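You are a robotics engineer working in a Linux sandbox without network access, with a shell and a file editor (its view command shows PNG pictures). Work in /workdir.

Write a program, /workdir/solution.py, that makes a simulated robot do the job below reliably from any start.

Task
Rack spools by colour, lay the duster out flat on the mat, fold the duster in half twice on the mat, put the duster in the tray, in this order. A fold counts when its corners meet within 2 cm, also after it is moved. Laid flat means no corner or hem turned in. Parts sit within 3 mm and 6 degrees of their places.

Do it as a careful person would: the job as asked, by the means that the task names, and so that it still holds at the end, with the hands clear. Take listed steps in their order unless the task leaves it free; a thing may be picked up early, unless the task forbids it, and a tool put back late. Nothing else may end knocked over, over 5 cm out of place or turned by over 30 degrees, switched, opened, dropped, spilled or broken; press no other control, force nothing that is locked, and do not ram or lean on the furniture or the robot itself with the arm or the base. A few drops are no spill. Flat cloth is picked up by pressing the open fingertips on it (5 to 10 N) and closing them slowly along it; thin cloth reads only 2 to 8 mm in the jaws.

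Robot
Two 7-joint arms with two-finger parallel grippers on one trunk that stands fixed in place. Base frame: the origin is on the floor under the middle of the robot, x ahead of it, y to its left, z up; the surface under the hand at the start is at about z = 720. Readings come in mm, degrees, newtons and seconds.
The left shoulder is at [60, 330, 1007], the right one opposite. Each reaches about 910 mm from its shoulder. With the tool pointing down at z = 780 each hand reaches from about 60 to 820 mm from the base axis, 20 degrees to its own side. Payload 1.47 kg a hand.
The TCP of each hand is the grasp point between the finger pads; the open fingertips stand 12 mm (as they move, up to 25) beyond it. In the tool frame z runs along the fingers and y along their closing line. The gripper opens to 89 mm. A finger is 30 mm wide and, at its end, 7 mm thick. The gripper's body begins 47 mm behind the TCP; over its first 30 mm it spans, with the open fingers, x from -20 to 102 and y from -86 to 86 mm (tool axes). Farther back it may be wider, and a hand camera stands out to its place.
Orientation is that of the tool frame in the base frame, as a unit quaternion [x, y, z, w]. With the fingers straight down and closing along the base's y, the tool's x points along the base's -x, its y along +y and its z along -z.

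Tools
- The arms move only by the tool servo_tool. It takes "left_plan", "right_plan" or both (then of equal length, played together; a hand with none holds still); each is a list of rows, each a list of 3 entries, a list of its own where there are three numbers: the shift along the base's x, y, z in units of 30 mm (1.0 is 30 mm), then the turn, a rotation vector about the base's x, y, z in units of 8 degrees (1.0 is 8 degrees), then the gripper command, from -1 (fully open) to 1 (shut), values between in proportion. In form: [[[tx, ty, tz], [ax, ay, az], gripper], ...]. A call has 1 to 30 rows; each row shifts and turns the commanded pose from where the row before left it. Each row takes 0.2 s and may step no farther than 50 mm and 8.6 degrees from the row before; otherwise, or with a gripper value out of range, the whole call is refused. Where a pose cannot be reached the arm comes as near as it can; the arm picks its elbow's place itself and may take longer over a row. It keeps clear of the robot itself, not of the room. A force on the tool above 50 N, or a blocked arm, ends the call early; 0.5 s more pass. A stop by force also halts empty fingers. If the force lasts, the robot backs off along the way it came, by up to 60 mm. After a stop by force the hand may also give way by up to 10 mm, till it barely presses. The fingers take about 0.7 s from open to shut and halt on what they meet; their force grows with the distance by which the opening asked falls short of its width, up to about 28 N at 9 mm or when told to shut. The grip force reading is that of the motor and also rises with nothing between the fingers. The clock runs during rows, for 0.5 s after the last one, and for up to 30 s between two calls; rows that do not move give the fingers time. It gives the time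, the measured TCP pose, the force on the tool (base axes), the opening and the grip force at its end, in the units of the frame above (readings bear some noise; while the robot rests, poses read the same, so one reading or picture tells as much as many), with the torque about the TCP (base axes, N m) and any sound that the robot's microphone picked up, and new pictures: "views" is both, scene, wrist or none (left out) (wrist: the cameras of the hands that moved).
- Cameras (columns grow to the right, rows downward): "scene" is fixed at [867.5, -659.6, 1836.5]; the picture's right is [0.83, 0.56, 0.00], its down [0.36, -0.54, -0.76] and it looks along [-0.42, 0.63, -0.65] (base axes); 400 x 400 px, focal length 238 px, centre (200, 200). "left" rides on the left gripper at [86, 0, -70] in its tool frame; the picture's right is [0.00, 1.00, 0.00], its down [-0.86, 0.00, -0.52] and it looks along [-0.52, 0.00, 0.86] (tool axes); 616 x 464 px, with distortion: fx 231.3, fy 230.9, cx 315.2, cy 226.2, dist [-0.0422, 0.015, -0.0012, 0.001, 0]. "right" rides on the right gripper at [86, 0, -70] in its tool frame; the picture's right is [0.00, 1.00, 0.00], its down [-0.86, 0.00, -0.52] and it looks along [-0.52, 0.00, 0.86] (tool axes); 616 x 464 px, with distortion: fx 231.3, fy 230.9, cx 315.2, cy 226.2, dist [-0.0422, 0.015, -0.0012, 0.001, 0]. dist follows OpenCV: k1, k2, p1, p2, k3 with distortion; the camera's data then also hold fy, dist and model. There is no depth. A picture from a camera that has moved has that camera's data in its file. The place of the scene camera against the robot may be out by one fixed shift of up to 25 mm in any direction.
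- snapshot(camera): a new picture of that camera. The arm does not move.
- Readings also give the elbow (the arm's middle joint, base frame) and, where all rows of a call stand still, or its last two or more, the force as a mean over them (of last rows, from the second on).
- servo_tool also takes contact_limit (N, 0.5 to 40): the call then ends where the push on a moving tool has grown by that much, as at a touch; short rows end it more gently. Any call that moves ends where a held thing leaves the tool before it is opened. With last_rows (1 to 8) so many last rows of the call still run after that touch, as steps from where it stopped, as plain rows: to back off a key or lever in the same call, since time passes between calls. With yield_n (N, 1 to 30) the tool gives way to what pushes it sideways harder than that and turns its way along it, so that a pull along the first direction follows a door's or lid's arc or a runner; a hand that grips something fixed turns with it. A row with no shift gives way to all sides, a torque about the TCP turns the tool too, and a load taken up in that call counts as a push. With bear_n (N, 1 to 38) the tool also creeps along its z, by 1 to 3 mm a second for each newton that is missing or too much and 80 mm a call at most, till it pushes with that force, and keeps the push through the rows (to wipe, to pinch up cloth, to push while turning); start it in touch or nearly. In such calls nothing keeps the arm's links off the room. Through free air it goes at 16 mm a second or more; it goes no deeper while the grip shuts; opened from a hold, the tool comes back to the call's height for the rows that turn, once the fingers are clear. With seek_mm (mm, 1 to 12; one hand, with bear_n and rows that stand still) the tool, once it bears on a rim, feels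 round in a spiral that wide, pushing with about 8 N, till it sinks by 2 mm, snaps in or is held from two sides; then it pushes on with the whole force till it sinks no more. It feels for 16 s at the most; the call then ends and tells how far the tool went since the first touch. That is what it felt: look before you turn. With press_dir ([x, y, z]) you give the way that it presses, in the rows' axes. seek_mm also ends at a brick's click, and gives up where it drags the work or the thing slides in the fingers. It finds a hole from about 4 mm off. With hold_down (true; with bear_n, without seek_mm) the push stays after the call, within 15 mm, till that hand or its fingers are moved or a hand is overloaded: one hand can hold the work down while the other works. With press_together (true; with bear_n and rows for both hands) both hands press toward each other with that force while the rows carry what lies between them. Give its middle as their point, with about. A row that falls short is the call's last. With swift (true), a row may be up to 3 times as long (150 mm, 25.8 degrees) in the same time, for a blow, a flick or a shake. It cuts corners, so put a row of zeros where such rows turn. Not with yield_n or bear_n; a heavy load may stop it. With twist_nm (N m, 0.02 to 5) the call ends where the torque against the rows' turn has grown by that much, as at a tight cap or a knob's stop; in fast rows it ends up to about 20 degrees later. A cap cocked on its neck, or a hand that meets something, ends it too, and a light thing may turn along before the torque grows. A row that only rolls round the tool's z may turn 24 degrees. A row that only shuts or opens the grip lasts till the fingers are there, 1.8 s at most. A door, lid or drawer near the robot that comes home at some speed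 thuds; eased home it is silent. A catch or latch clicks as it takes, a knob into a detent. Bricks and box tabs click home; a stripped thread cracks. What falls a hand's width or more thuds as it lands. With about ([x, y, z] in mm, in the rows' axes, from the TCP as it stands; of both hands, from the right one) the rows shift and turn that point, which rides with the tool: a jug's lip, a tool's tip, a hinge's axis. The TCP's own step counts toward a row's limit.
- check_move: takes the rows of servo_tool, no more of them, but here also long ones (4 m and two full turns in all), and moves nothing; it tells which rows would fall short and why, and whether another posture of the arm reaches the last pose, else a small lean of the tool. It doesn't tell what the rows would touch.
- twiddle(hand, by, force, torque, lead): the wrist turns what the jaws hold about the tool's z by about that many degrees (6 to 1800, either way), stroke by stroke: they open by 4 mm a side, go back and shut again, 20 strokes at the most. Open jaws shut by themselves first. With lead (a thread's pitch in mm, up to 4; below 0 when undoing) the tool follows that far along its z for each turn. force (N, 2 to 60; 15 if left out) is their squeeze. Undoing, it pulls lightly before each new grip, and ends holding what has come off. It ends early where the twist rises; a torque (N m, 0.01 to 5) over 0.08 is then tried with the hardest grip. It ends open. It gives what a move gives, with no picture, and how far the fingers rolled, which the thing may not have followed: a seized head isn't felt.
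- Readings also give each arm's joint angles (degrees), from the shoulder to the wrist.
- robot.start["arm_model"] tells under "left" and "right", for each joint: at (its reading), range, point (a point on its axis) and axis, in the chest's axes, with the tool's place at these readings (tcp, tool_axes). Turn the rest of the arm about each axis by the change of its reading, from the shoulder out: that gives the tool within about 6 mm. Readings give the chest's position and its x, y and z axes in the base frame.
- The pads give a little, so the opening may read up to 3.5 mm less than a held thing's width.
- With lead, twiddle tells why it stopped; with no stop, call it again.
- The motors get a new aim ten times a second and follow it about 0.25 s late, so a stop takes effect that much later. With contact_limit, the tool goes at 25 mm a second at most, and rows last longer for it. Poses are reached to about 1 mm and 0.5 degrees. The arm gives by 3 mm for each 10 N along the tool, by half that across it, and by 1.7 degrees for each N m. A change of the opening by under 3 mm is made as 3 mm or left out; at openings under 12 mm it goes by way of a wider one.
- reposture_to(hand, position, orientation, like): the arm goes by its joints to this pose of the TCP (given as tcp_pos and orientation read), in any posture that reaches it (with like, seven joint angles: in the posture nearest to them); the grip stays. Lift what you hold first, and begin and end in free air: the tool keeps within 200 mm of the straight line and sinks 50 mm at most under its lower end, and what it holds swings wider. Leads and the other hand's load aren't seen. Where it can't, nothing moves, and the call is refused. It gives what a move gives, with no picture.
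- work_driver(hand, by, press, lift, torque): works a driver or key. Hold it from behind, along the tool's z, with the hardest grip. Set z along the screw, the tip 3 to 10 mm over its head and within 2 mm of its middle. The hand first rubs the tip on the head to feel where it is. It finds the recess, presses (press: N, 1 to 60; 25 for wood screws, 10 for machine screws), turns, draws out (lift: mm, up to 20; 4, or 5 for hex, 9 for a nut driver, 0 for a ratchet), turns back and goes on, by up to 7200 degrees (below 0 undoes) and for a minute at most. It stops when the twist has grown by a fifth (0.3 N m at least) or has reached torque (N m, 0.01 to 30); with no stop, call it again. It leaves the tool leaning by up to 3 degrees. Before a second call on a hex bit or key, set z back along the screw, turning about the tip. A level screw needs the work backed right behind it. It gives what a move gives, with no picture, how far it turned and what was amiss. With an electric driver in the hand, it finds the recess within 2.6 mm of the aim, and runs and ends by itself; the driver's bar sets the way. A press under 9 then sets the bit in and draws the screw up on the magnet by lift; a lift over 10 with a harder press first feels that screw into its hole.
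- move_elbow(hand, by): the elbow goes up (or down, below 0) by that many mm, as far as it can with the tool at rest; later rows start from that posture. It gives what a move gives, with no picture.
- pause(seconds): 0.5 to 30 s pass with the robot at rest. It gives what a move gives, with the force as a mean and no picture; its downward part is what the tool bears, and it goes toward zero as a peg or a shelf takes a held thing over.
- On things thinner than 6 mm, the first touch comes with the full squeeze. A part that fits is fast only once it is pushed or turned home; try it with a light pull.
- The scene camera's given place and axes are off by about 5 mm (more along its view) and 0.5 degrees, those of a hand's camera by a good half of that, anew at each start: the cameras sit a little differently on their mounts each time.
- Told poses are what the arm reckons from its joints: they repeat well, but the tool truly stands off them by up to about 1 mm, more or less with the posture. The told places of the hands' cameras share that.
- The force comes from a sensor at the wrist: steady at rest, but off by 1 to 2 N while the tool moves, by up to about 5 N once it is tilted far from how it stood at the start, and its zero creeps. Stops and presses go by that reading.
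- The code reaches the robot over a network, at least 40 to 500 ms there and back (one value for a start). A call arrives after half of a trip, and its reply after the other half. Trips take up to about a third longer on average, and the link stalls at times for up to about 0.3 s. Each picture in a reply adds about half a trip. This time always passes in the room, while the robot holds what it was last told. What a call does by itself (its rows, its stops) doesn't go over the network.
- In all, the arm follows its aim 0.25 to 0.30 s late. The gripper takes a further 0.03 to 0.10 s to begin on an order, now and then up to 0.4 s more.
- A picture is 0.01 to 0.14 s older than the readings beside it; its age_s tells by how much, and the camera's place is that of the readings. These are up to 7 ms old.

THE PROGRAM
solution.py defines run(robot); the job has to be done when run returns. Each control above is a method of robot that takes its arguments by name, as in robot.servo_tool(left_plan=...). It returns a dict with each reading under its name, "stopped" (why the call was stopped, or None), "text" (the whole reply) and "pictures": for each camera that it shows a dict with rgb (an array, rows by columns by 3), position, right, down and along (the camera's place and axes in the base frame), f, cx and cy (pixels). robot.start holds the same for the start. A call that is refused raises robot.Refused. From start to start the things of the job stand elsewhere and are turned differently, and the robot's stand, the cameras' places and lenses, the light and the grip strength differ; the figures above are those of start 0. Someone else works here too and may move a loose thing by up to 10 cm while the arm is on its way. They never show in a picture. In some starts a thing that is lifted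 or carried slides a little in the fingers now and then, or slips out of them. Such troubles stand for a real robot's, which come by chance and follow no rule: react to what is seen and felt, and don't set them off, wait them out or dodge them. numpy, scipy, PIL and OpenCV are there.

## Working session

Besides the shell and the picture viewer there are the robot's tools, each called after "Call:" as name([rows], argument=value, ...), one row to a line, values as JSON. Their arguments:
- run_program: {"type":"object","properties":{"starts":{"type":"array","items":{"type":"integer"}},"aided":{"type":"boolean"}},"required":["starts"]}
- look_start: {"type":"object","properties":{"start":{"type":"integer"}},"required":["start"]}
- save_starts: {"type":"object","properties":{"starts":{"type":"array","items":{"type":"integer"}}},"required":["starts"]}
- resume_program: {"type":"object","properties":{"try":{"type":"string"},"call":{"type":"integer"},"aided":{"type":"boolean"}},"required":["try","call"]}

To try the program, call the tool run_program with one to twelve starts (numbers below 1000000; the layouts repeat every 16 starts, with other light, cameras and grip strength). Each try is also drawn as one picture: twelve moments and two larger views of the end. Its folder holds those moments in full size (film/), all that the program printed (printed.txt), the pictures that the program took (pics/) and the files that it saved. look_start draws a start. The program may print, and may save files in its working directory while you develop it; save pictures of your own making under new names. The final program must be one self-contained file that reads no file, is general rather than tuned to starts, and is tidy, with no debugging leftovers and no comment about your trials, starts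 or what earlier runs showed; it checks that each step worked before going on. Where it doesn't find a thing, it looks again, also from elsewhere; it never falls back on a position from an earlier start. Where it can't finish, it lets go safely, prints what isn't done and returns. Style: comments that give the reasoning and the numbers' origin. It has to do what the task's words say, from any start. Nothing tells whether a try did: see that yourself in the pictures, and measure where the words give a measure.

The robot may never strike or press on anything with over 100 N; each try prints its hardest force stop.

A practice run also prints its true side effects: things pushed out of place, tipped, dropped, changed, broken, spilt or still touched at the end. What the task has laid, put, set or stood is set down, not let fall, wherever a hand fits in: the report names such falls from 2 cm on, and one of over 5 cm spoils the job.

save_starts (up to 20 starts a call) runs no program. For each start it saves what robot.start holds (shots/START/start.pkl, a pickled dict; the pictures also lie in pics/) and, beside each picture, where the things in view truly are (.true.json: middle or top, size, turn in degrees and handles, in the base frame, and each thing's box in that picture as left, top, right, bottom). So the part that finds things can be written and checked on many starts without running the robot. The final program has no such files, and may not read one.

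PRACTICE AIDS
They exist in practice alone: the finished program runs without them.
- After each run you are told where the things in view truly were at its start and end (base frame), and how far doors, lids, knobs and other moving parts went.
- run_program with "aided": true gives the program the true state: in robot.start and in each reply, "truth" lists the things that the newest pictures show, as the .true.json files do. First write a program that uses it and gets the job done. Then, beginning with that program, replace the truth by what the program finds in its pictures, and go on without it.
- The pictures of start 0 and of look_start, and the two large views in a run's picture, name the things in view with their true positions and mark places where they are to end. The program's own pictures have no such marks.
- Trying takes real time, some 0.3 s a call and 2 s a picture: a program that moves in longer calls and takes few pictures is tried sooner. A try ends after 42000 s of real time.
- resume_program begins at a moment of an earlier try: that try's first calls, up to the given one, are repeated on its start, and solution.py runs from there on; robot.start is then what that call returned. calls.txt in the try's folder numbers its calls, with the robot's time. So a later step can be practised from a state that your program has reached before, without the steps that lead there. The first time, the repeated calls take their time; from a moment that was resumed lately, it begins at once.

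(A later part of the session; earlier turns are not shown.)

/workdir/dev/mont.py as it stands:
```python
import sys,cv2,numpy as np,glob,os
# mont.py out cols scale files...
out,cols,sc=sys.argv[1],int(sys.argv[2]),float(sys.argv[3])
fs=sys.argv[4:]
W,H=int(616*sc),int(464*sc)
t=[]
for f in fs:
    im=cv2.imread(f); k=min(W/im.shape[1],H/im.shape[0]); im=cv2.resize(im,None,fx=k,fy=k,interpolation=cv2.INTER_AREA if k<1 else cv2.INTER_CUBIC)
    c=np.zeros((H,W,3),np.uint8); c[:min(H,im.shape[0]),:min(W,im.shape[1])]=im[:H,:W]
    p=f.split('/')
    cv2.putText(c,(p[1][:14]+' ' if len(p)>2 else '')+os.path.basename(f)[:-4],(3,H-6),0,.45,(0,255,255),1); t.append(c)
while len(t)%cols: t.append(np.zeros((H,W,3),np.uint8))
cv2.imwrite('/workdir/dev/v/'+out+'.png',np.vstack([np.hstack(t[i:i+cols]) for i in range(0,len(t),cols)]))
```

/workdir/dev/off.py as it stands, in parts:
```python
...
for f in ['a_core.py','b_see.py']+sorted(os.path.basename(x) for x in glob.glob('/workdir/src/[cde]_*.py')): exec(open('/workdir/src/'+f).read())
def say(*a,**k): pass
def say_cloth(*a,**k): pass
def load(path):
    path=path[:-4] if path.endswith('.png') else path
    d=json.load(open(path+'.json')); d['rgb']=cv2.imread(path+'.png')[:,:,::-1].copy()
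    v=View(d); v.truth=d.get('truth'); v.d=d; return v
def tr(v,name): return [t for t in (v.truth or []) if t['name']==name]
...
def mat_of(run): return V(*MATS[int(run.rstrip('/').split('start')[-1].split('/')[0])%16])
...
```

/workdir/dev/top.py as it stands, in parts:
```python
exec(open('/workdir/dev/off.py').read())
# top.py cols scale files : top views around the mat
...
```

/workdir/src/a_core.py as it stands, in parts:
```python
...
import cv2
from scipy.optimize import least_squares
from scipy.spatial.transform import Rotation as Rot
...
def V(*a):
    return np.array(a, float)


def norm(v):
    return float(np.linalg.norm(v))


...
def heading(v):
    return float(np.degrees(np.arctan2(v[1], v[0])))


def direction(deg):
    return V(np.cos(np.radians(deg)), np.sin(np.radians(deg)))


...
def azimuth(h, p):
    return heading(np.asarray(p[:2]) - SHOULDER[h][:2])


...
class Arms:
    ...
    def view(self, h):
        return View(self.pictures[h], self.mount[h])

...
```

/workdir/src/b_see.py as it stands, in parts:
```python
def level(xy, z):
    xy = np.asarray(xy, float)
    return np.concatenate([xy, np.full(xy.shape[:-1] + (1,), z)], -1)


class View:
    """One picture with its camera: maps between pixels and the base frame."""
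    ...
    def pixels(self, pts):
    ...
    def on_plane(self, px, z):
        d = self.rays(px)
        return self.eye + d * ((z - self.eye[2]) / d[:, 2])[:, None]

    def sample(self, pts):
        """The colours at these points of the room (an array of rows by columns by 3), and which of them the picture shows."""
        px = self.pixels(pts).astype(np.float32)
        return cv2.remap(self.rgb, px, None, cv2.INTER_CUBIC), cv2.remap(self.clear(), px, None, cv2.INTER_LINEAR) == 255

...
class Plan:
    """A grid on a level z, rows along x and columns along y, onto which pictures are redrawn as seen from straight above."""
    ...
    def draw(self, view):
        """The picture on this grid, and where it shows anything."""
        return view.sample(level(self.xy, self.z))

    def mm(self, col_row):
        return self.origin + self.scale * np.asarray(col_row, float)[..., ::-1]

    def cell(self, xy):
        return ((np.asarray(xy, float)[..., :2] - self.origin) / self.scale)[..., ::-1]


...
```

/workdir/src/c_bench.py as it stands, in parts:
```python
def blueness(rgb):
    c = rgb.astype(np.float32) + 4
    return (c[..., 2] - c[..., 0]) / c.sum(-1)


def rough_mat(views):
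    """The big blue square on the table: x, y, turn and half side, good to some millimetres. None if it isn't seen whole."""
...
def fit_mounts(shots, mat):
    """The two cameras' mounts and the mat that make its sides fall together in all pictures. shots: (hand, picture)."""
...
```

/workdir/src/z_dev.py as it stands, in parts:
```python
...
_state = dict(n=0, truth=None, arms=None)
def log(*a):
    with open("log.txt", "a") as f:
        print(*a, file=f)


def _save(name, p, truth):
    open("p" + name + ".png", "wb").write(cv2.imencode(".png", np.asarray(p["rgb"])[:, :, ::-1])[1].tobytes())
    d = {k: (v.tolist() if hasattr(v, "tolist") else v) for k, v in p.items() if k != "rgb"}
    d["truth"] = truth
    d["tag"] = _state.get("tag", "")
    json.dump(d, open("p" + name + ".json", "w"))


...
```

View /workdir/dev/v/a.png

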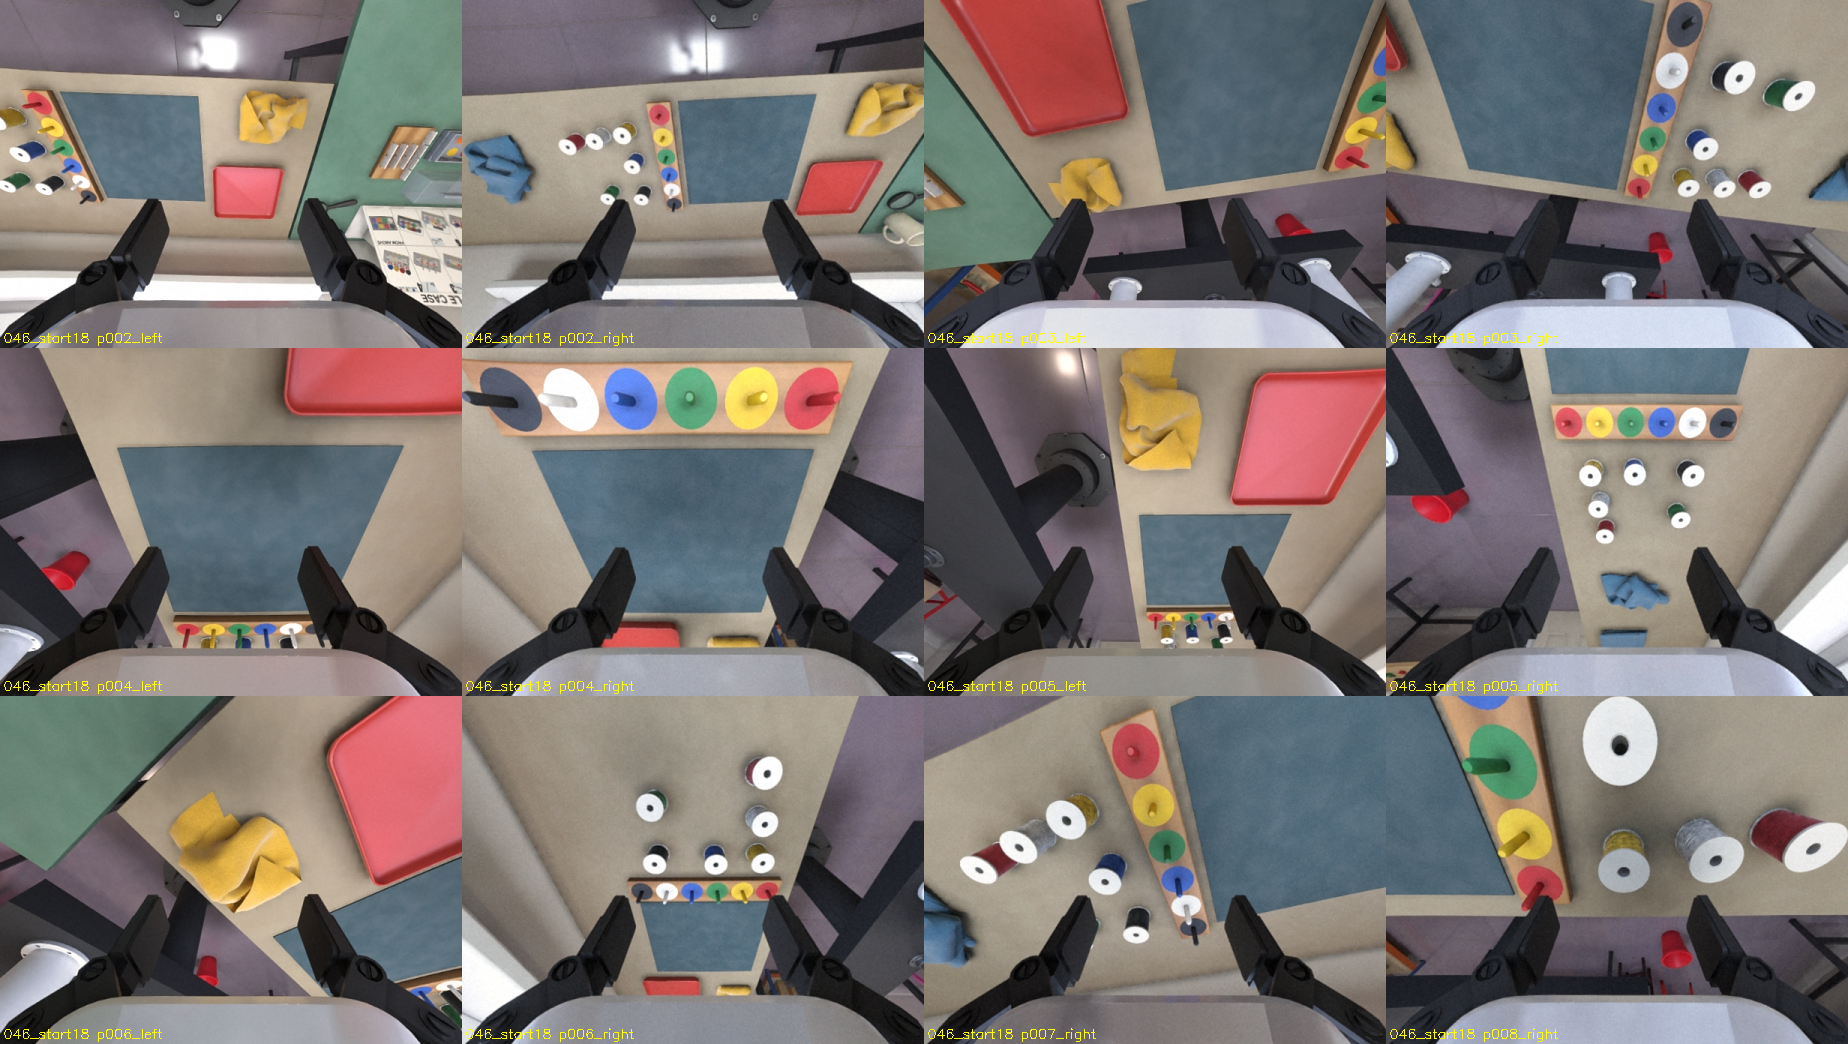

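```bash
cd /workdir; python3 - <<'E'
p='src/z_dev.py'; s=open(p).read()
s=s.replace('''    d["tag"] =''','''    d["mount"] = _state["arms"].mount.get(name.split("_")[1], np.zeros(6)).tolist()
    d["tag"] =''')
open(p,'w').write(s)
p='dev/off.py'; s=open(p).read()
s=s.replace("    v=View(d);","""    m=d.get('mount',np.zeros(6)); lg=os.path.dirname(path)+'/log.txt'
    if os.path.exists(lg) and 'scene' not in path:
        c=[l for l in open(lg) if l.startswith('calibration')]
        if c: m=np.array(eval(c[0][12:c[0].index(']')+1])[:12]).reshape(2,6)[int('right' in path)]
    v=View(d,m);""").replace("def say(*a,**k): pass","def say(*a,**k): pass\ndef log(*a): pass")
open(p,'w').write(s)
E
cat > dev/t1.py <<'E'
exec(open('/workdir/dev/off.py').read())
T=[]
for s in (18,27):
    m=mat_of(f'runs/046_start{s}')
    for n,z in ((4,731),(5,731),(5,772),(6,772)):
        v=load(f'runs/046_start{s}/p00{n}_right.png')
        pl=Plan(m+V(20,-230 if z<750 else -390),(230,45 if z<750 else 170),z,0.8); T.append(pl.draw(v)[0])
        print(s,n,[T[-1][tuple(pl.cell(m+V(5+dx,-230+dy)).astype(int)[::-1])].tolist() for dx,dy in ((0,15),(-120,22),(-152,15),(-91,15),(-30,15),(30,15),(91,15),(152,15),(0,42))] if z<750 else '')
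cv2.imwrite('dev/v/a.png',np.hstack([t[:570] for t in T])[:,:,::-1])
E
python3 dev/t1.py
```

```text
18 4 [[203, 170, 140], [214, 178, 145], [226, 86, 96], [254, 226, 94], [90, 167, 125], [93, 130, 235], [255, 255, 255], [86, 93, 111], [138, 133, 126]]
18 5 [[213, 171, 143], [235, 193, 161], [233, 91, 102], [255, 239, 101], [92, 176, 128], [86, 128, 234], [255, 254, 253], [77, 81, 94], [166, 155, 144]]
18 5 
18 6 
27 4 [[156, 134, 108], [174, 149, 119], [179, 70, 78], [216, 194, 79], [69, 136, 98], [66, 99, 179], [225, 237, 242], [62, 70, 83], [108, 108, 98]]
27 5 [[167, 141, 112], [186, 161, 133], [186, 76, 84], [218, 195, 79], [72, 144, 103], [67, 103, 190], [212, 223, 228], [61, 69, 79], [128, 127, 114]]
27 5 
27 6 
```

View /workdir/dev/v/a.png

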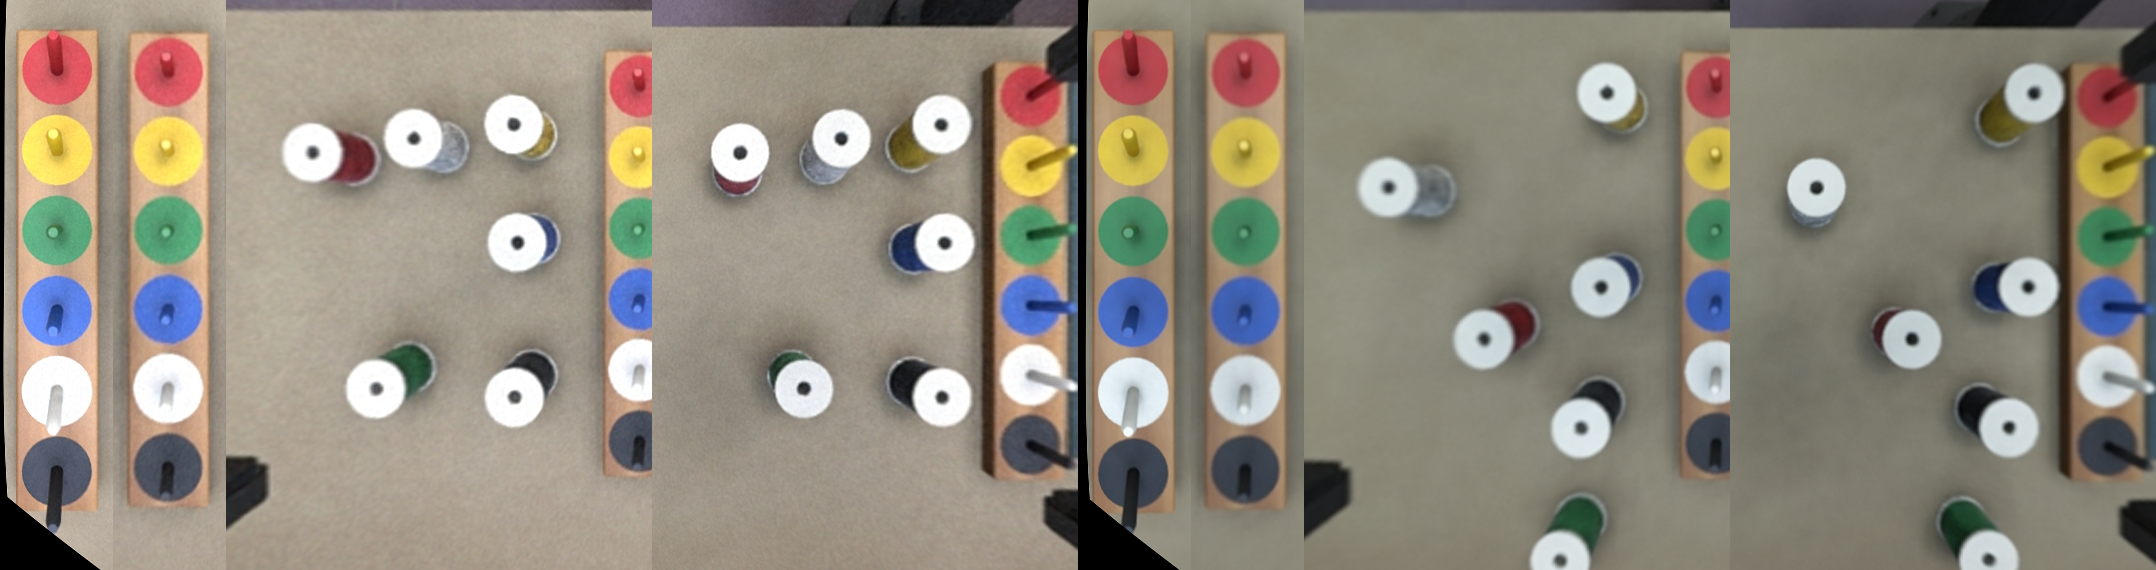

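```bash
cd /workdir; cat > dev/t1.py <<'E'
exec(open('/workdir/dev/off.py').read())
# side view: for the line y=const, print x at z=720 of strong edges in several views and intersect
import itertools
s=18; m=mat_of(f'runs/046_start{s}')
T=[]
for n,h in ((2,'right'),(5,'right'),(7,'right'),(6,'right'),(4,'left')):
    v=load(f'runs/046_start{s}/p00{n}_{h}.png')
    ang=np.arange(10,110,0.2); d=np.stack([np.sin(np.radians(ang)),0*ang,-np.cos(np.radians(ang))],-1)
    best=None
    for yy in np.arange(-1.5,1.51,0.1):
        rgb,cl=v.sample((v.eye+100*(d+V(0,yy,0)))[None])
        if best is None or cl.sum()>best[0]: best=(cl.sum(),rgb[0].astype(float),cl[0])
    g=np.abs(best[1][4:]-best[1][:-4]).sum(1)*best[2][2:-2]
    pk=[i for i in range(5,len(g)-5) if g[i]==g[i-5:i+6].max() and g[i]>28]
    print(n,h,(v.eye-V(*m,0)).round(),[(round(ang[i+2],1),int(v.eye[0]-m[0]+(v.eye[2]-720)*np.tan(np.radians(ang[i+2]))) if ang[i+2]<80 else None,int(best[1][i+7].mean())) for i in pk])
E
python3 dev/t1.py | sed 's/np.float64//g'; python3 dev/mont.py a 2 1.3 runs/046_start18/p002_right.png runs/046_start18/p005_right.png
```

```text
2 right [-256. -120. 1201.] [((28.6), 5, 108), ((42.2), 179, 157), ((53.8), 400, 147), ((56.0), 456, 134), ((56.2), 461, 132), ((58.0), 513, 102), ((63.6), 712, 192), ((65.2), 784, 252)]
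5 right [ -42. -214. 1131.] [((17.2), 85, 151), ((47.4), 404, 163), ((49.6), 440, 154), ((52.8), 499, 119), ((59.0), 641, 0)]
7 right [-133. -205.  971.] [((13.0), -74, 144), ((17.2), -55, 115), ((19.0), -46, 85), ((23.8), -22, 32), ((29.0), 6, 110), ((31.6), 21, 114), ((35.6), 46, 43), ((37.8), 61, 57), ((41.8), 91, 240), ((44.0), 109, 220), ((45.4), 121, 235), ((48.0), 145, 155), ((50.0), 166, 81), ((53.6), 207, 151), ((56.8), 250, 145), ((64.8), 399, 141)]
6 right [  19. -506. 1072.] [((15.6), 117, 133), ((45.0), 371, 109), ((47.4), 401, 155), ((51.0), 453, 144), ((52.4), 476, 131), ((54.6), 514, 118)]
4 left [-31. 212. 949.] [((43.0), 182, 161), ((58.8), 347, 0)]
```

View /workdir/dev/v/a.png

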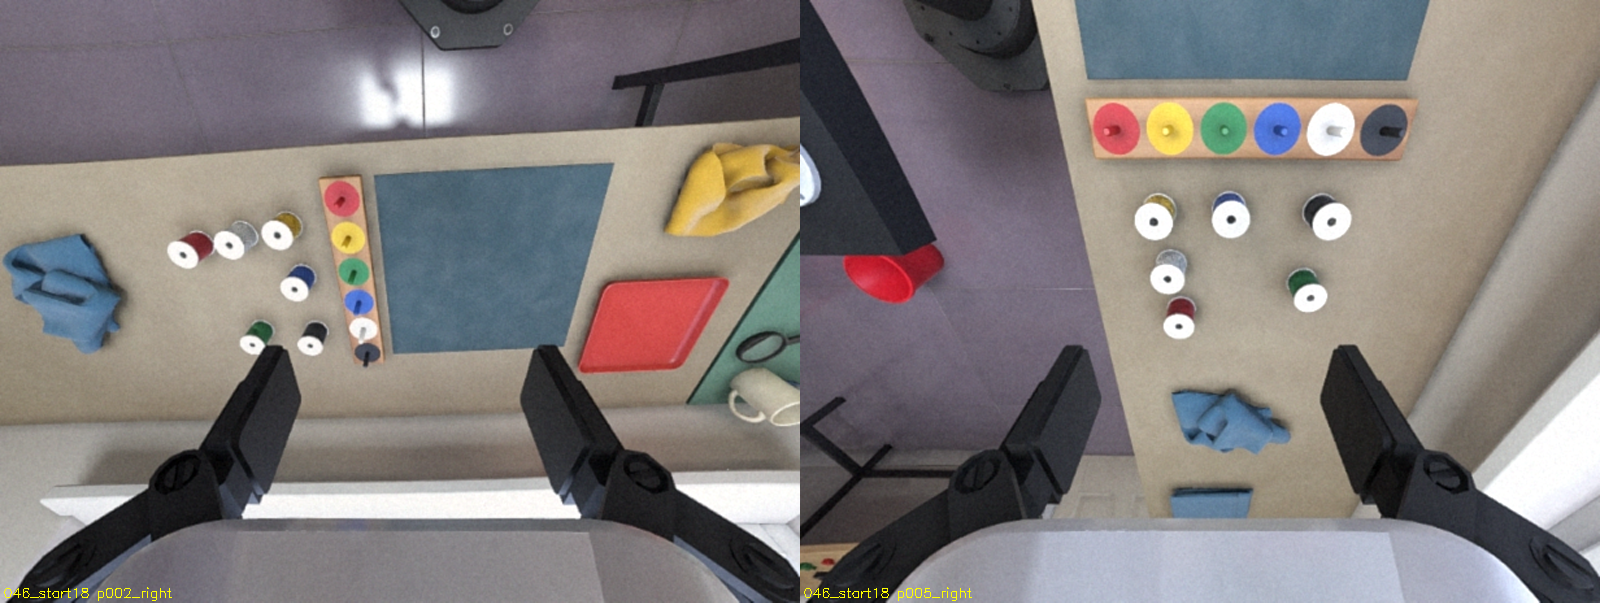

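```bash
cd /workdir; sed -i 's/from scipy.optimize import least_squares/from scipy.optimize import least_squares, linear_sum_assignment/' src/a_core.py; cat > src/d_spool.py <<'E'


SPOOL_R, SPOOL_H = 22.5, 52.0
DISC_R, DISC_Z, PEG_Z = 27.0, 738.0, 778.0
GRIP_DEPTH = 15.0


def ring(centre, radius, n=48):
    return np.asarray(centre, float) + level(np.multiply.outer(np.atleast_1d(radius), direction(np.arange(n) * 360 / n).T), 0)


def rim_pixels(view, centre, radius, span):
    """Pixels of the sharpest colour step on 48 spokes about a level circle."""
    r = radius + np.arange(-span - 1, span + 1.01, 0.25)
    rgb, clear = view.sample(ring(centre, r))
    step = cv2.blur(np.linalg.norm(rgb[8:].astype(float) - rgb[:-8], axis=2), (1, 5))
    weight = np.maximum(step - 0.6 * step.max(0), 0) * (abs(r[4:-4, None] - r[4:-4][step.argmax(0)]) < 2.5) + 1e-9
    at = r[4:-4] @ weight / weight.sum(0)
    return view.pixels(centre + (ring((0, 0, 0), 1)[0] * at[:, None])[clear.all(0) & (step.max(0) > 8)])


def fit_circle(view, centre, radius, span=5.0):
    """A level circle near the guess: its centre, its radius and the share of its rim that was seen."""
    q, share = V(*centre[:2], radius), 0.0
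    for reach in (span, 2.5):
        px = rim_pixels(view, V(*q[:2], centre[2]), q[2], reach)
        if len(px) < 16:
            return centre, radius, 0.0
        xy = view.on_plane(px, centre[2])[:, :2]
        fit = least_squares(lambda c: np.linalg.norm(xy - c[:2], axis=1) - c[2], q, loss="cauchy", f_scale=0.5)
        q, share = fit.x, np.sum(abs(fit.fun) < 1.0) / 48
    return V(*q[:2], centre[2]), q[2], share


def peaks(score, least, apart):
    top = (score >= cv2.dilate(score, np.ones((apart, apart)))) & (score > least)
    return sorted(np.argwhere(top)[:, ::-1], key=lambda c: -score[c[1], c[0]])


def colour_at(view, pts):
    rgb, clear = view.sample(np.reshape(pts, (1, -1, 3)))
    return np.median(rgb[clear], axis=0) if clear.sum() >= 6 else None


def find_flanges(view, centre, half, z):
    """Spool tops near level z: an even, pale ring round a dark bore. Gives each one's centre and radius as drawn on that level."""
    plan = Plan(centre, half, z, 1.5)
    rgb, clear = plan.draw(view)
    pale = rgb.min(2).astype(np.float32) + 1
    r = np.hypot(*np.mgrid[-12:13, -12:13]) * plan.scale
    face, bore = (((r > a) & (r < b)) / np.sum((r > a) & (r < b)) for a, b in ((9, 18), (-1, 3.5)))
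    mean = cv2.filter2D(pale, -1, face)
    spread = np.sqrt(np.maximum(cv2.filter2D(pale * pale, -1, face) - mean * mean, 0))
    score = (mean - cv2.filter2D(pale, -1, bore) - 2 * spread) / (mean + 20) * clear
    found = []
    for cell in peaks(score, 0.12, 15)[:12]:
        c, radius, share = fit_circle(view, V(*plan.mm(cell), z), SPOOL_R)
        if share > 0.5 and abs(radius - SPOOL_R) < 5 and norm(c[:2] - plan.mm(cell)) < 4:
            found.append((c, radius))
    return found


def find_discs(view, centre, half):
    """The rack's free pegs: round patches with wood about them. Gives each one's centre and colour."""
    plan = Plan(centre, half, DISC_Z, 2.0)
    rgb, clear = plan.draw(view)
    soft = cv2.GaussianBlur(rgb.astype(np.float32), (0, 0), 0.7)
    score = 0
    for u in direction(np.arange(0, 360, 15)).T:
        inner, outer = (np.roll(soft, np.round(u * r / plan.scale).astype(int), (0, 1)) for r in (DISC_R - 4, DISC_R + 3))
        score = score + np.minimum(np.linalg.norm(inner - outer, axis=2) / 35, 1) / 24
    found = []
    for cell in peaks(cv2.GaussianBlur(score * clear, (0, 0), 1.0), 0.6, 15)[:20]:
        c, radius, share = fit_circle(view, V(*plan.mm(cell), DISC_Z), DISC_R, 4)
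        if share > 0.55 and abs(radius - DISC_R) < 1.5:
            wood, colour = colour_at(view, ring(c, DISC_R + 3)), colour_at(view, ring(c, (14, 21)))
            if wood is not None and blueness(wood) < blueness(np.median(rgb[clear], axis=0)) - 0.04:
                found.append((c, colour))
    return found


def thread_colour(view, top, others):
    """The colour of the thread on the side that faces the camera, where no flange hides it; None if too little shows."""
    facing = heading(view.eye[:2] - top[:2])
    pts = np.array([[*(top[:2] + 19 * direction(facing + a)), top[2] - d] for a in range(-40, 41, 10) for d in range(10, 45, 3)])
    seen = np.ones(len(pts), bool)
    for c, depths in [(top, (0,))] + [(c, (0, 15, 30)) for c in others if c is not top]:
        for z in c[2] - V(*depths):
            cross = pts + (view.eye - pts) * ((z - pts[:, 2]) / (view.eye[2] - pts[:, 2]))[:, None]
            seen &= (np.linalg.norm(cross[:, :2] - c[:2], axis=1) > SPOOL_R + 3) | (pts[:, 2] > z)
    return colour_at(view, pts[seen]) if seen.sum() >= 18 else None


def tone(rgb, white):
    """A colour as hue (a unit vector that shrinks to nothing for greys) and lightness, judged against a white of the same picture."""
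    r, g, b = (np.asarray(rgb, float) + 12) / (np.asarray(white, float) + 12)
    hue = V(r - (g + b) / 2, 0.87 * (g - b)) / (r + g + b)
    return V(*(hue / max(norm(hue), 0.15)), (r + g + b) / 3)
E
cat > dev/t1.py <<'E'
exec(open('/workdir/dev/off.py').read())
import time
for s in (17,18,22,26,27,29):
    m=mat_of(f'runs/046_start{s}')
    for n in (5,6,7,8):
        v=load(f'runs/046_start{s}/p00{n}_right.png'); t0=time.time()
        F=find_flanges(v,m+V(40,-400),(330,300),772); D=find_discs(v,m+V(20,-300),(330,200))
        S=np.array([t['centre'][:2] for t in tr(v,'spool')])
        e=np.array([c[:2]-S[np.argmin(np.linalg.norm(S-c[:2],axis=1))] for c,r in F])
        d=np.array(sorted([(c[:2]-m-V(5,-230)).tolist() for c,_ in D]))
        print(s,n,len(F),e.mean(0).round(1),abs(e).max().round(1),'r',np.round([r for c,r in F],1),'|',len(D),d[:,0].round(1) if len(D) else '',d[:,1].mean().round(1) if len(D) else '',round(time.time()-t0,1))
        if s in(18,27) and n==5:
            tops=[c for c,r in F]; white=np.median([colour_at(v,ring(c,(10,16))) for c in tops],0)
            print([None if (k:=thread_colour(v,c,tops)) is None else tone(k,white).round(2).tolist() for c in tops]); print([tone(k,white).round(2).tolist() for c,k in D])
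E
python3 dev/t1.py
```

```text
17 5 11 [-5.9 50.5] 117.8 r [23.4 23.4 23.4 23.4 23.2 23.5 24.5 24.7 24.5 24.5 25. ] | 6 [-155.6  -93.4  -31.2   30.9   93.3  155.5] -0.5 0.4
17 6 10 [-7.7 35.8] 90.3 r [23.4 23.5 23.3 23.5 23.5 23.6 25.  23.9 24.  24.7] | 4 [-94.  -31.1  31.1  93.3] 1.6 0.4
17 7 10 [13.3 55. ] 118.8 r [23.4 23.4 23.5 24.2 23.2 23.5 22.9 23.  23.4 23. ] | 6 [-154.3  -92.   -29.8   32.5   94.9  156.6] -0.8 0.4
17 8 4 [-2.  44.2] 96.8 r [23.2 23.4 21.5 21.4] | 2 [-157.1  -94.9] 1.0 0.2
18 5 11 [ 4.4 44.5] 99.8 r [23.3 23.4 23.3 23.6 23.6 23.6 24.5 24.5 25.  24.8 24.5] | 6 [-155.8  -93.7  -31.4   30.7   92.9  155. ] -0.8 0.4
[[-0.68, -0.73, 0.37], [0.7, 0.72, 0.5], [-0.11, -0.08, 0.61], [-0.06, -0.08, 0.22], [1.0, -0.06, 0.28], [-0.76, 0.66, 0.26], None, [0.74, 0.2, 0.7], [0.57, 0.24, 0.64], None, [0.66, 0.29, 0.64]]
[[-0.71, -0.71, 0.58], [-0.82, 0.57, 0.51], [1.0, -0.08, 0.56], [0.0, -0.01, 1.0], [-0.3, -0.29, 0.36], [0.64, 0.77, 0.76]]
18 6 10 [ 5.4 28.6] 72.5 r [23.2 23.4 23.2 23.3 23.4 23.3 24.  24.  24.9 24.5] | 4 [-94.4 -31.6  30.5  92.5] 1.0 0.4
18 7 10 [-5.9 50.3] 102.2 r [23.2 23.2 23.3 23.3 23.4 23.1 23.  23.  23.  23.2] | 4 [-154.7  -92.5  -30.4  155.9] -0.5 0.4
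18 8 7 [-0.2 33.6] 79.4 r [23.1 23.3 23.3 23.2 21.4 21.5 21.4] | 2 [-94.9 -32.6] 0.7 0.3
22 5 11 [ 8.5 44.8] 126.4 r [23.3 23.3 23.3 23.4 23.4 23.1 24.6 24.6 24.7 24.8 24.9] | 6 [-155.5  -93.2  -30.9   31.3   93.7  156.1] -0.9 0.3
22 6 10 [-1.  25.8] 72.2 r [23.3 23.5 23.3 23.4 23.5 23.4 24.8 24.1 24.1 24.5] | 3 [-31.9  30.4  92.5] 1.2 0.4
22 7 9 [-7.2 54.2] 127.2 r [23.3 23.4 23.8 23.3 23.3 23.2 23.4 23.2 23.2] | 4 [-154.9  -92.3  -30.   156.9] -0.6 0.4
22 8 4 [-13.   40.3] 100.6 r [23.3 23.5 21.7 21.6] | 2 [-157.2  -94.7] 0.7 0.2
26 5 11 [-12.7  41.7] 137.7 r [23.6 23.5 23.6 23.8 23.8 23.8 24.6 24.5 24.5 24.8 25.2] | 6 [-156.6  -94.3  -31.8   30.7   93.4  155.9] -1.2 0.4
26 6 9 [-10.1  19.4] 58.9 r [23.5 23.5 23.8 23.7 23.6 23.8 23.9 23.6 24.8] | 3 [-31.3  31.   93.4] 1.4 0.4
26 7 9 [-13.1  53.7] 140.5 r [23.8 24.  24.3 24.4 23.3 23.1 22.9 23.1 23.7] | 6 [-155.7  -92.9  -30.3   32.4   95.3  157.3] -2.3 0.4
26 8 3 [-27.2  56.3] 109.5 r [23.5 21.5 21.6] | 2 [-157.4  -94.5] 2.6 0.2
27 5 11 [13.3 40.5] 106.5 r [23.4 23.5 23.7 23.5 23.6 23.7 24.6 24.4 24.8 24.5 25. ] | 6 [-154.9  -92.7  -30.4   31.9   94.4  156.7] -1.5 0.4
[[0.68, 0.73, 0.48], [-0.69, -0.73, 0.32], [1.0, -0.04, 0.25], [-0.01, 0.0, 0.53], [-0.13, -0.05, 0.2], [-0.7, 0.71, 0.29], None, [0.73, 0.28, 0.69], None, [0.76, 0.32, 0.61], [0.62, 0.29, 0.63]]
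[[-0.71, -0.7, 0.55], [-0.79, 0.62, 0.49], [-0.02, -0.01, 1.01], [1.0, -0.04, 0.56], [-0.26, -0.21, 0.34], [0.67, 0.74, 0.76]]
27 6 9 [-6.7 22.2] 78.8 r [23.4 23.3 23.6 23.5 23.5 23.6 23.6 23.9 24.7] | 5 [-158.7  -93.   -30.5   31.5   93.7] -13.2 0.4
27 7 9 [ 3.8 47.6] 91.1 r [23.4 23.5 24.3 24.2 23.3 23.1 23.2 23.6 23.1] | 4 [-153.6  -90.9  -28.3  160. ] -2.2 0.3
27 8 3 [19.9 45. ] 68.2 r [23.6 21.5 21.6] | 2 [-155.8  -93.3] 0.3 0.2
29 5 10 [-6.7 43. ] 120.2 r [23.3 23.3 23.4 23.3 23.2 23.3 24.5 24.5 24.7 24.8] | 6 [-154.   -91.8  -29.6   32.5   94.8  157. ] -0.3 0.3
29 6 10 [-2.5 30.5] 93.2 r [23.2 23.3 23.2 23.4 23.3 23.4 24.5 24.  24.  24.4] | 4 [-92.7 -30.3  31.9  94. ] 1.4 0.4
29 7 7 [-16.   79.5] 121.4 r [23.4 23.4 23.2 23.1 23.  23.1 23.5] | 5 [-154.1  -91.6  -29.4   32.8  157.3] 0.1 0.4
29 8 3 [-29.9  28.4] 89.2 r [23.4 23.4 21.4] | 1 [-154.4] 1.3 0.2
```

```bash
cd /workdir; python3 - <<'E'
p='src/d_spool.py'; s=open(p).read()
s=s.replace("SPOOL_R, SPOOL_H = 22.5, 52.0","SPOOL_R, SPOOL_H = 23.3, 52.0").replace("27.0, 738.0","27.0, 740.0")
s=s.replace("(mean + 20) * clear\n","(mean + 20) * clear * (cv2.filter2D(rgb.max(2).astype(np.float32), -1, face) < 1.35 * mean)\n")
s=s.replace("            found.append((c, radius))","            found.append((c, radius)); SC.append(round(float(score[cell[1],cell[0]]),2))")
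open(p,'w').write(s)
p='dev/t1.py'; s=open(p).read()
s=s.replace("t0=time.time()","SC=[]").replace("round(time.time()-t0,1)","SC").replace("e.mean(0).round(1),abs(e).max().round(1),'r',np.round([r for c,r in F],1)","np.median(e,0).round(1),np.linalg.norm(e,axis=1).round(1)").replace("d[:,0].round(1) if len(D) else '',","").replace("if s in(18,27)","if s in()")
open(p,'w').write(s)
E
python3 dev/t1.py
```

```text
17 5 8 [-0.2 -0.2] [  0.6   0.3   0.9   0.8   0.2   0.4 119.2 114.8] | 6 -0.4 [0.66, 0.63, 0.62, 0.61, 0.58, 0.56, 0.26, 0.22]
17 6 7 [-0.   1.2] [ 1.2  1.1  1.2  0.8  1.3  2.2 86.9] | 4 -0.1 [0.75, 0.71, 0.69, 0.69, 0.69, 0.64, 0.18]
17 7 6 [ 1.  -0.9] [  1.9   1.2   1.5   1.8   1.4 121. ] | 6 -0.7 [0.67, 0.64, 0.64, 0.58, 0.42, 0.17]
17 8 2 [-1.8  0.3] [2.1 1.4] | 2 -0.3 [0.58, 0.5]
18 5 8 [-0.4 -0.9] [  0.6   1.5   1.7   0.7   1.4   1.6 102.  105.3] | 6 -0.7 [0.7, 0.65, 0.65, 0.62, 0.6, 0.56, 0.24, 0.23]
18 6 7 [-0.5  0.5] [ 0.8  1.   0.3  0.2  1.1  1.1 74. ] | 4 -0.6 [0.72, 0.71, 0.71, 0.71, 0.7, 0.69, 0.19]
18 7 6 [ 0.5 -0.5] [  0.9   0.6   1.4   1.7   0.5 110.6] | 6 -0.3 [0.66, 0.63, 0.62, 0.58, 0.58, 0.17]
18 8 4 [-1.8 -0.2] [1.5 2.  1.7 2.1] | 2 -0.5 [0.78, 0.59, 0.58, 0.57]
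22 5 8 [ 0.3 -1.5] [  1.3   1.5   1.5   1.6   1.4   1.7 126.8 101.7] | 6 -0.8 [0.7, 0.67, 0.66, 0.63, 0.62, 0.61, 0.28, 0.21]
22 6 7 [-0.5  0.6] [ 0.4  1.2  0.9  1.   1.   0.8 76.3] | 3 -0.5 [0.76, 0.7, 0.7, 0.69, 0.68, 0.68, 0.22]
22 7 5 [ 1.  -1.7] [  1.8   2.    2.    2.8 100.3] | 4 -0.5 [0.69, 0.66, 0.65, 0.64, 0.21]
22 8 2 [-1.7 -1.3] [2.4 2. ] | 2 -0.8 [0.59, 0.53]
26 5 8 [-1.5 -1.8] [  1.8   2.4   2.9   2.8   2.    3.4  80.8 100.5] | 6 -1.1 [0.62, 0.62, 0.57, 0.55, 0.55, 0.47, 0.26, 0.22]
26 6 7 [-1.   0.7] [ 1.4  1.3  1.5  2.9  0.3  0.7 77.4] | 3 -0.3 [0.71, 0.71, 0.67, 0.66, 0.63, 0.6, 0.18]
26 7 5 [ 0.6 -3. ] [ 3.6  3.   3.3  4.  99.5] | 6 -1.9 [0.62, 0.56, 0.49, 0.43, 0.17]
26 8 1 [-3.2  0.7] [3.3] | 2 0.8 [0.53]
27 5 8 [ 1.2 -2. ] [  2.1   1.9   2.8   3.2   2.2   2.8 107.3 113.4] | 6 -1.4 [0.66, 0.65, 0.6, 0.6, 0.59, 0.56, 0.24, 0.22]
27 6 7 [ 0.7 -0.4] [ 1.4  1.4  0.5  0.8  0.9  0.9 88.5] | 5 -14.8 [0.73, 0.71, 0.69, 0.67, 0.67, 0.6, 0.19]
27 7 5 [ 4.2 -4. ] [  3.3   5.8   5.8   7.  103.5] | 4 -2.0 [0.68, 0.59, 0.57, 0.44, 0.16]
27 8 1 [-0.9 -1.1] [1.4] | 2 -0.8 [0.51]
29 5 7 [ 0.7 -0.3] [  1.5   0.7   0.4   1.4   0.3   0.8 108.6] | 6 -0.3 [0.72, 0.69, 0.68, 0.66, 0.6, 0.59, 0.24]
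29 6 7 [0.4 1.4] [ 1.   0.8  1.5  1.5  1.9  1.5 87.7] | 4 -0.2 [0.8, 0.74, 0.71, 0.7, 0.69, 0.69, 0.18]
29 7 3 [1.7 0. ] [  1.7   0.8 101.6] | 6 0.1 [0.65, 0.59, 0.17]
29 8 2 [-0.3 -0.3] [0.5 0.6] | 1 -0.8 [0.57, 0.31]
```

```bash
cd /workdir; python3 - <<'E'
p='src/d_spool.py'; s=open(p).read()
s=s.replace("; SC.append(round(float(score[cell[1],cell[0]]),2))","").replace("peaks(score, 0.12, 15)","peaks(score, 0.3, 15)")
open(p,'w').write(s)
E
cat > dev/t1.py <<'E'
exec(open('/workdir/dev/off.py').read())
for z in (723,721,720):
  MAT_Z=z; E={n:[] for n in (5,6,7,8)}; mz=[]; RR=[]
  for s in (17,18,22,26,27,29):
    m=mat_of(f'runs/046_start{s}')
    shots=[(h,load(f'runs/046_start{s}/p00{n}_{h}.png').d) for n in (2,3,4) for h in HANDS]
    mount,mat=fit_mounts(shots,rough_mat([View(p) for _,p in shots[:2]])); mz+=[mount[L][2],mount[R][2]]
    for n in (5,6,7,8):
        v0=load(f'runs/046_start{s}/p00{n}_right.png'); v=View(v0.d,mount[R])
        F=find_flanges(v,m+V(40,-400),(330,300),772); RR+=[r for c,r in F]
        S=np.array([t['centre'][:2] for t in tr(v0,'spool')])
        E[n].append(np.array([c[:2]-S[np.argmin(np.linalg.norm(S-c[:2],axis=1))] for c,r in F]).mean(0))
        if z==723 and n==7: print(s,v0.d['age_s'],round(heading(V(*v0.d['right'][:2]))-90-azimuth(R,m+V(-50,-230)),2),E[n][-1].round(1))
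  print(z,np.mean(mz).round(1),np.median(RR).round(1),{n:(np.mean(e,0).round(1).tolist(),np.std(e,0).round(1).tolist()) for n,e in E.items()})
E
python3 dev/t1.py
```

```text
17 0.026 -19.68 [ 1. -1.]
18 0.051 -20.23 [ 0.5 -0.7]
22 0.047 -46.35 [ 1.  -1.9]
26 0.04 -19.93 [ 0.4 -3.3]
27 0.102 -26.22 [ 3.1 -4.3]
29 0.042 -31.67 [ 0.8 -0.4]
723 1.3 23.4 {5: ([-0.0, -1.3], [0.7, 0.8]), 6: ([-0.2, 0.6], [0.5, 0.6]), 7: ([1.1, -1.9], [0.9, 1.4]), 8: ([-1.6, -0.3], [0.9, 0.7])}
721 3.0 23.2 {5: ([-0.2, -0.3], [0.7, 0.9]), 6: ([0.0, -0.2], [0.5, 0.7]), 7: ([0.0, -0.4], [0.9, 1.4]), 8: ([-0.4, 0.2], [0.9, 0.8])}
720 3.9 23.2 {5: ([-0.3, 0.2], [0.8, 0.9]), 6: ([0.1, -0.6], [0.6, 0.7]), 7: ([-0.6, 0.4], [1.0, 1.4]), 8: ([0.2, 0.5], [0.9, 1.0])}
```

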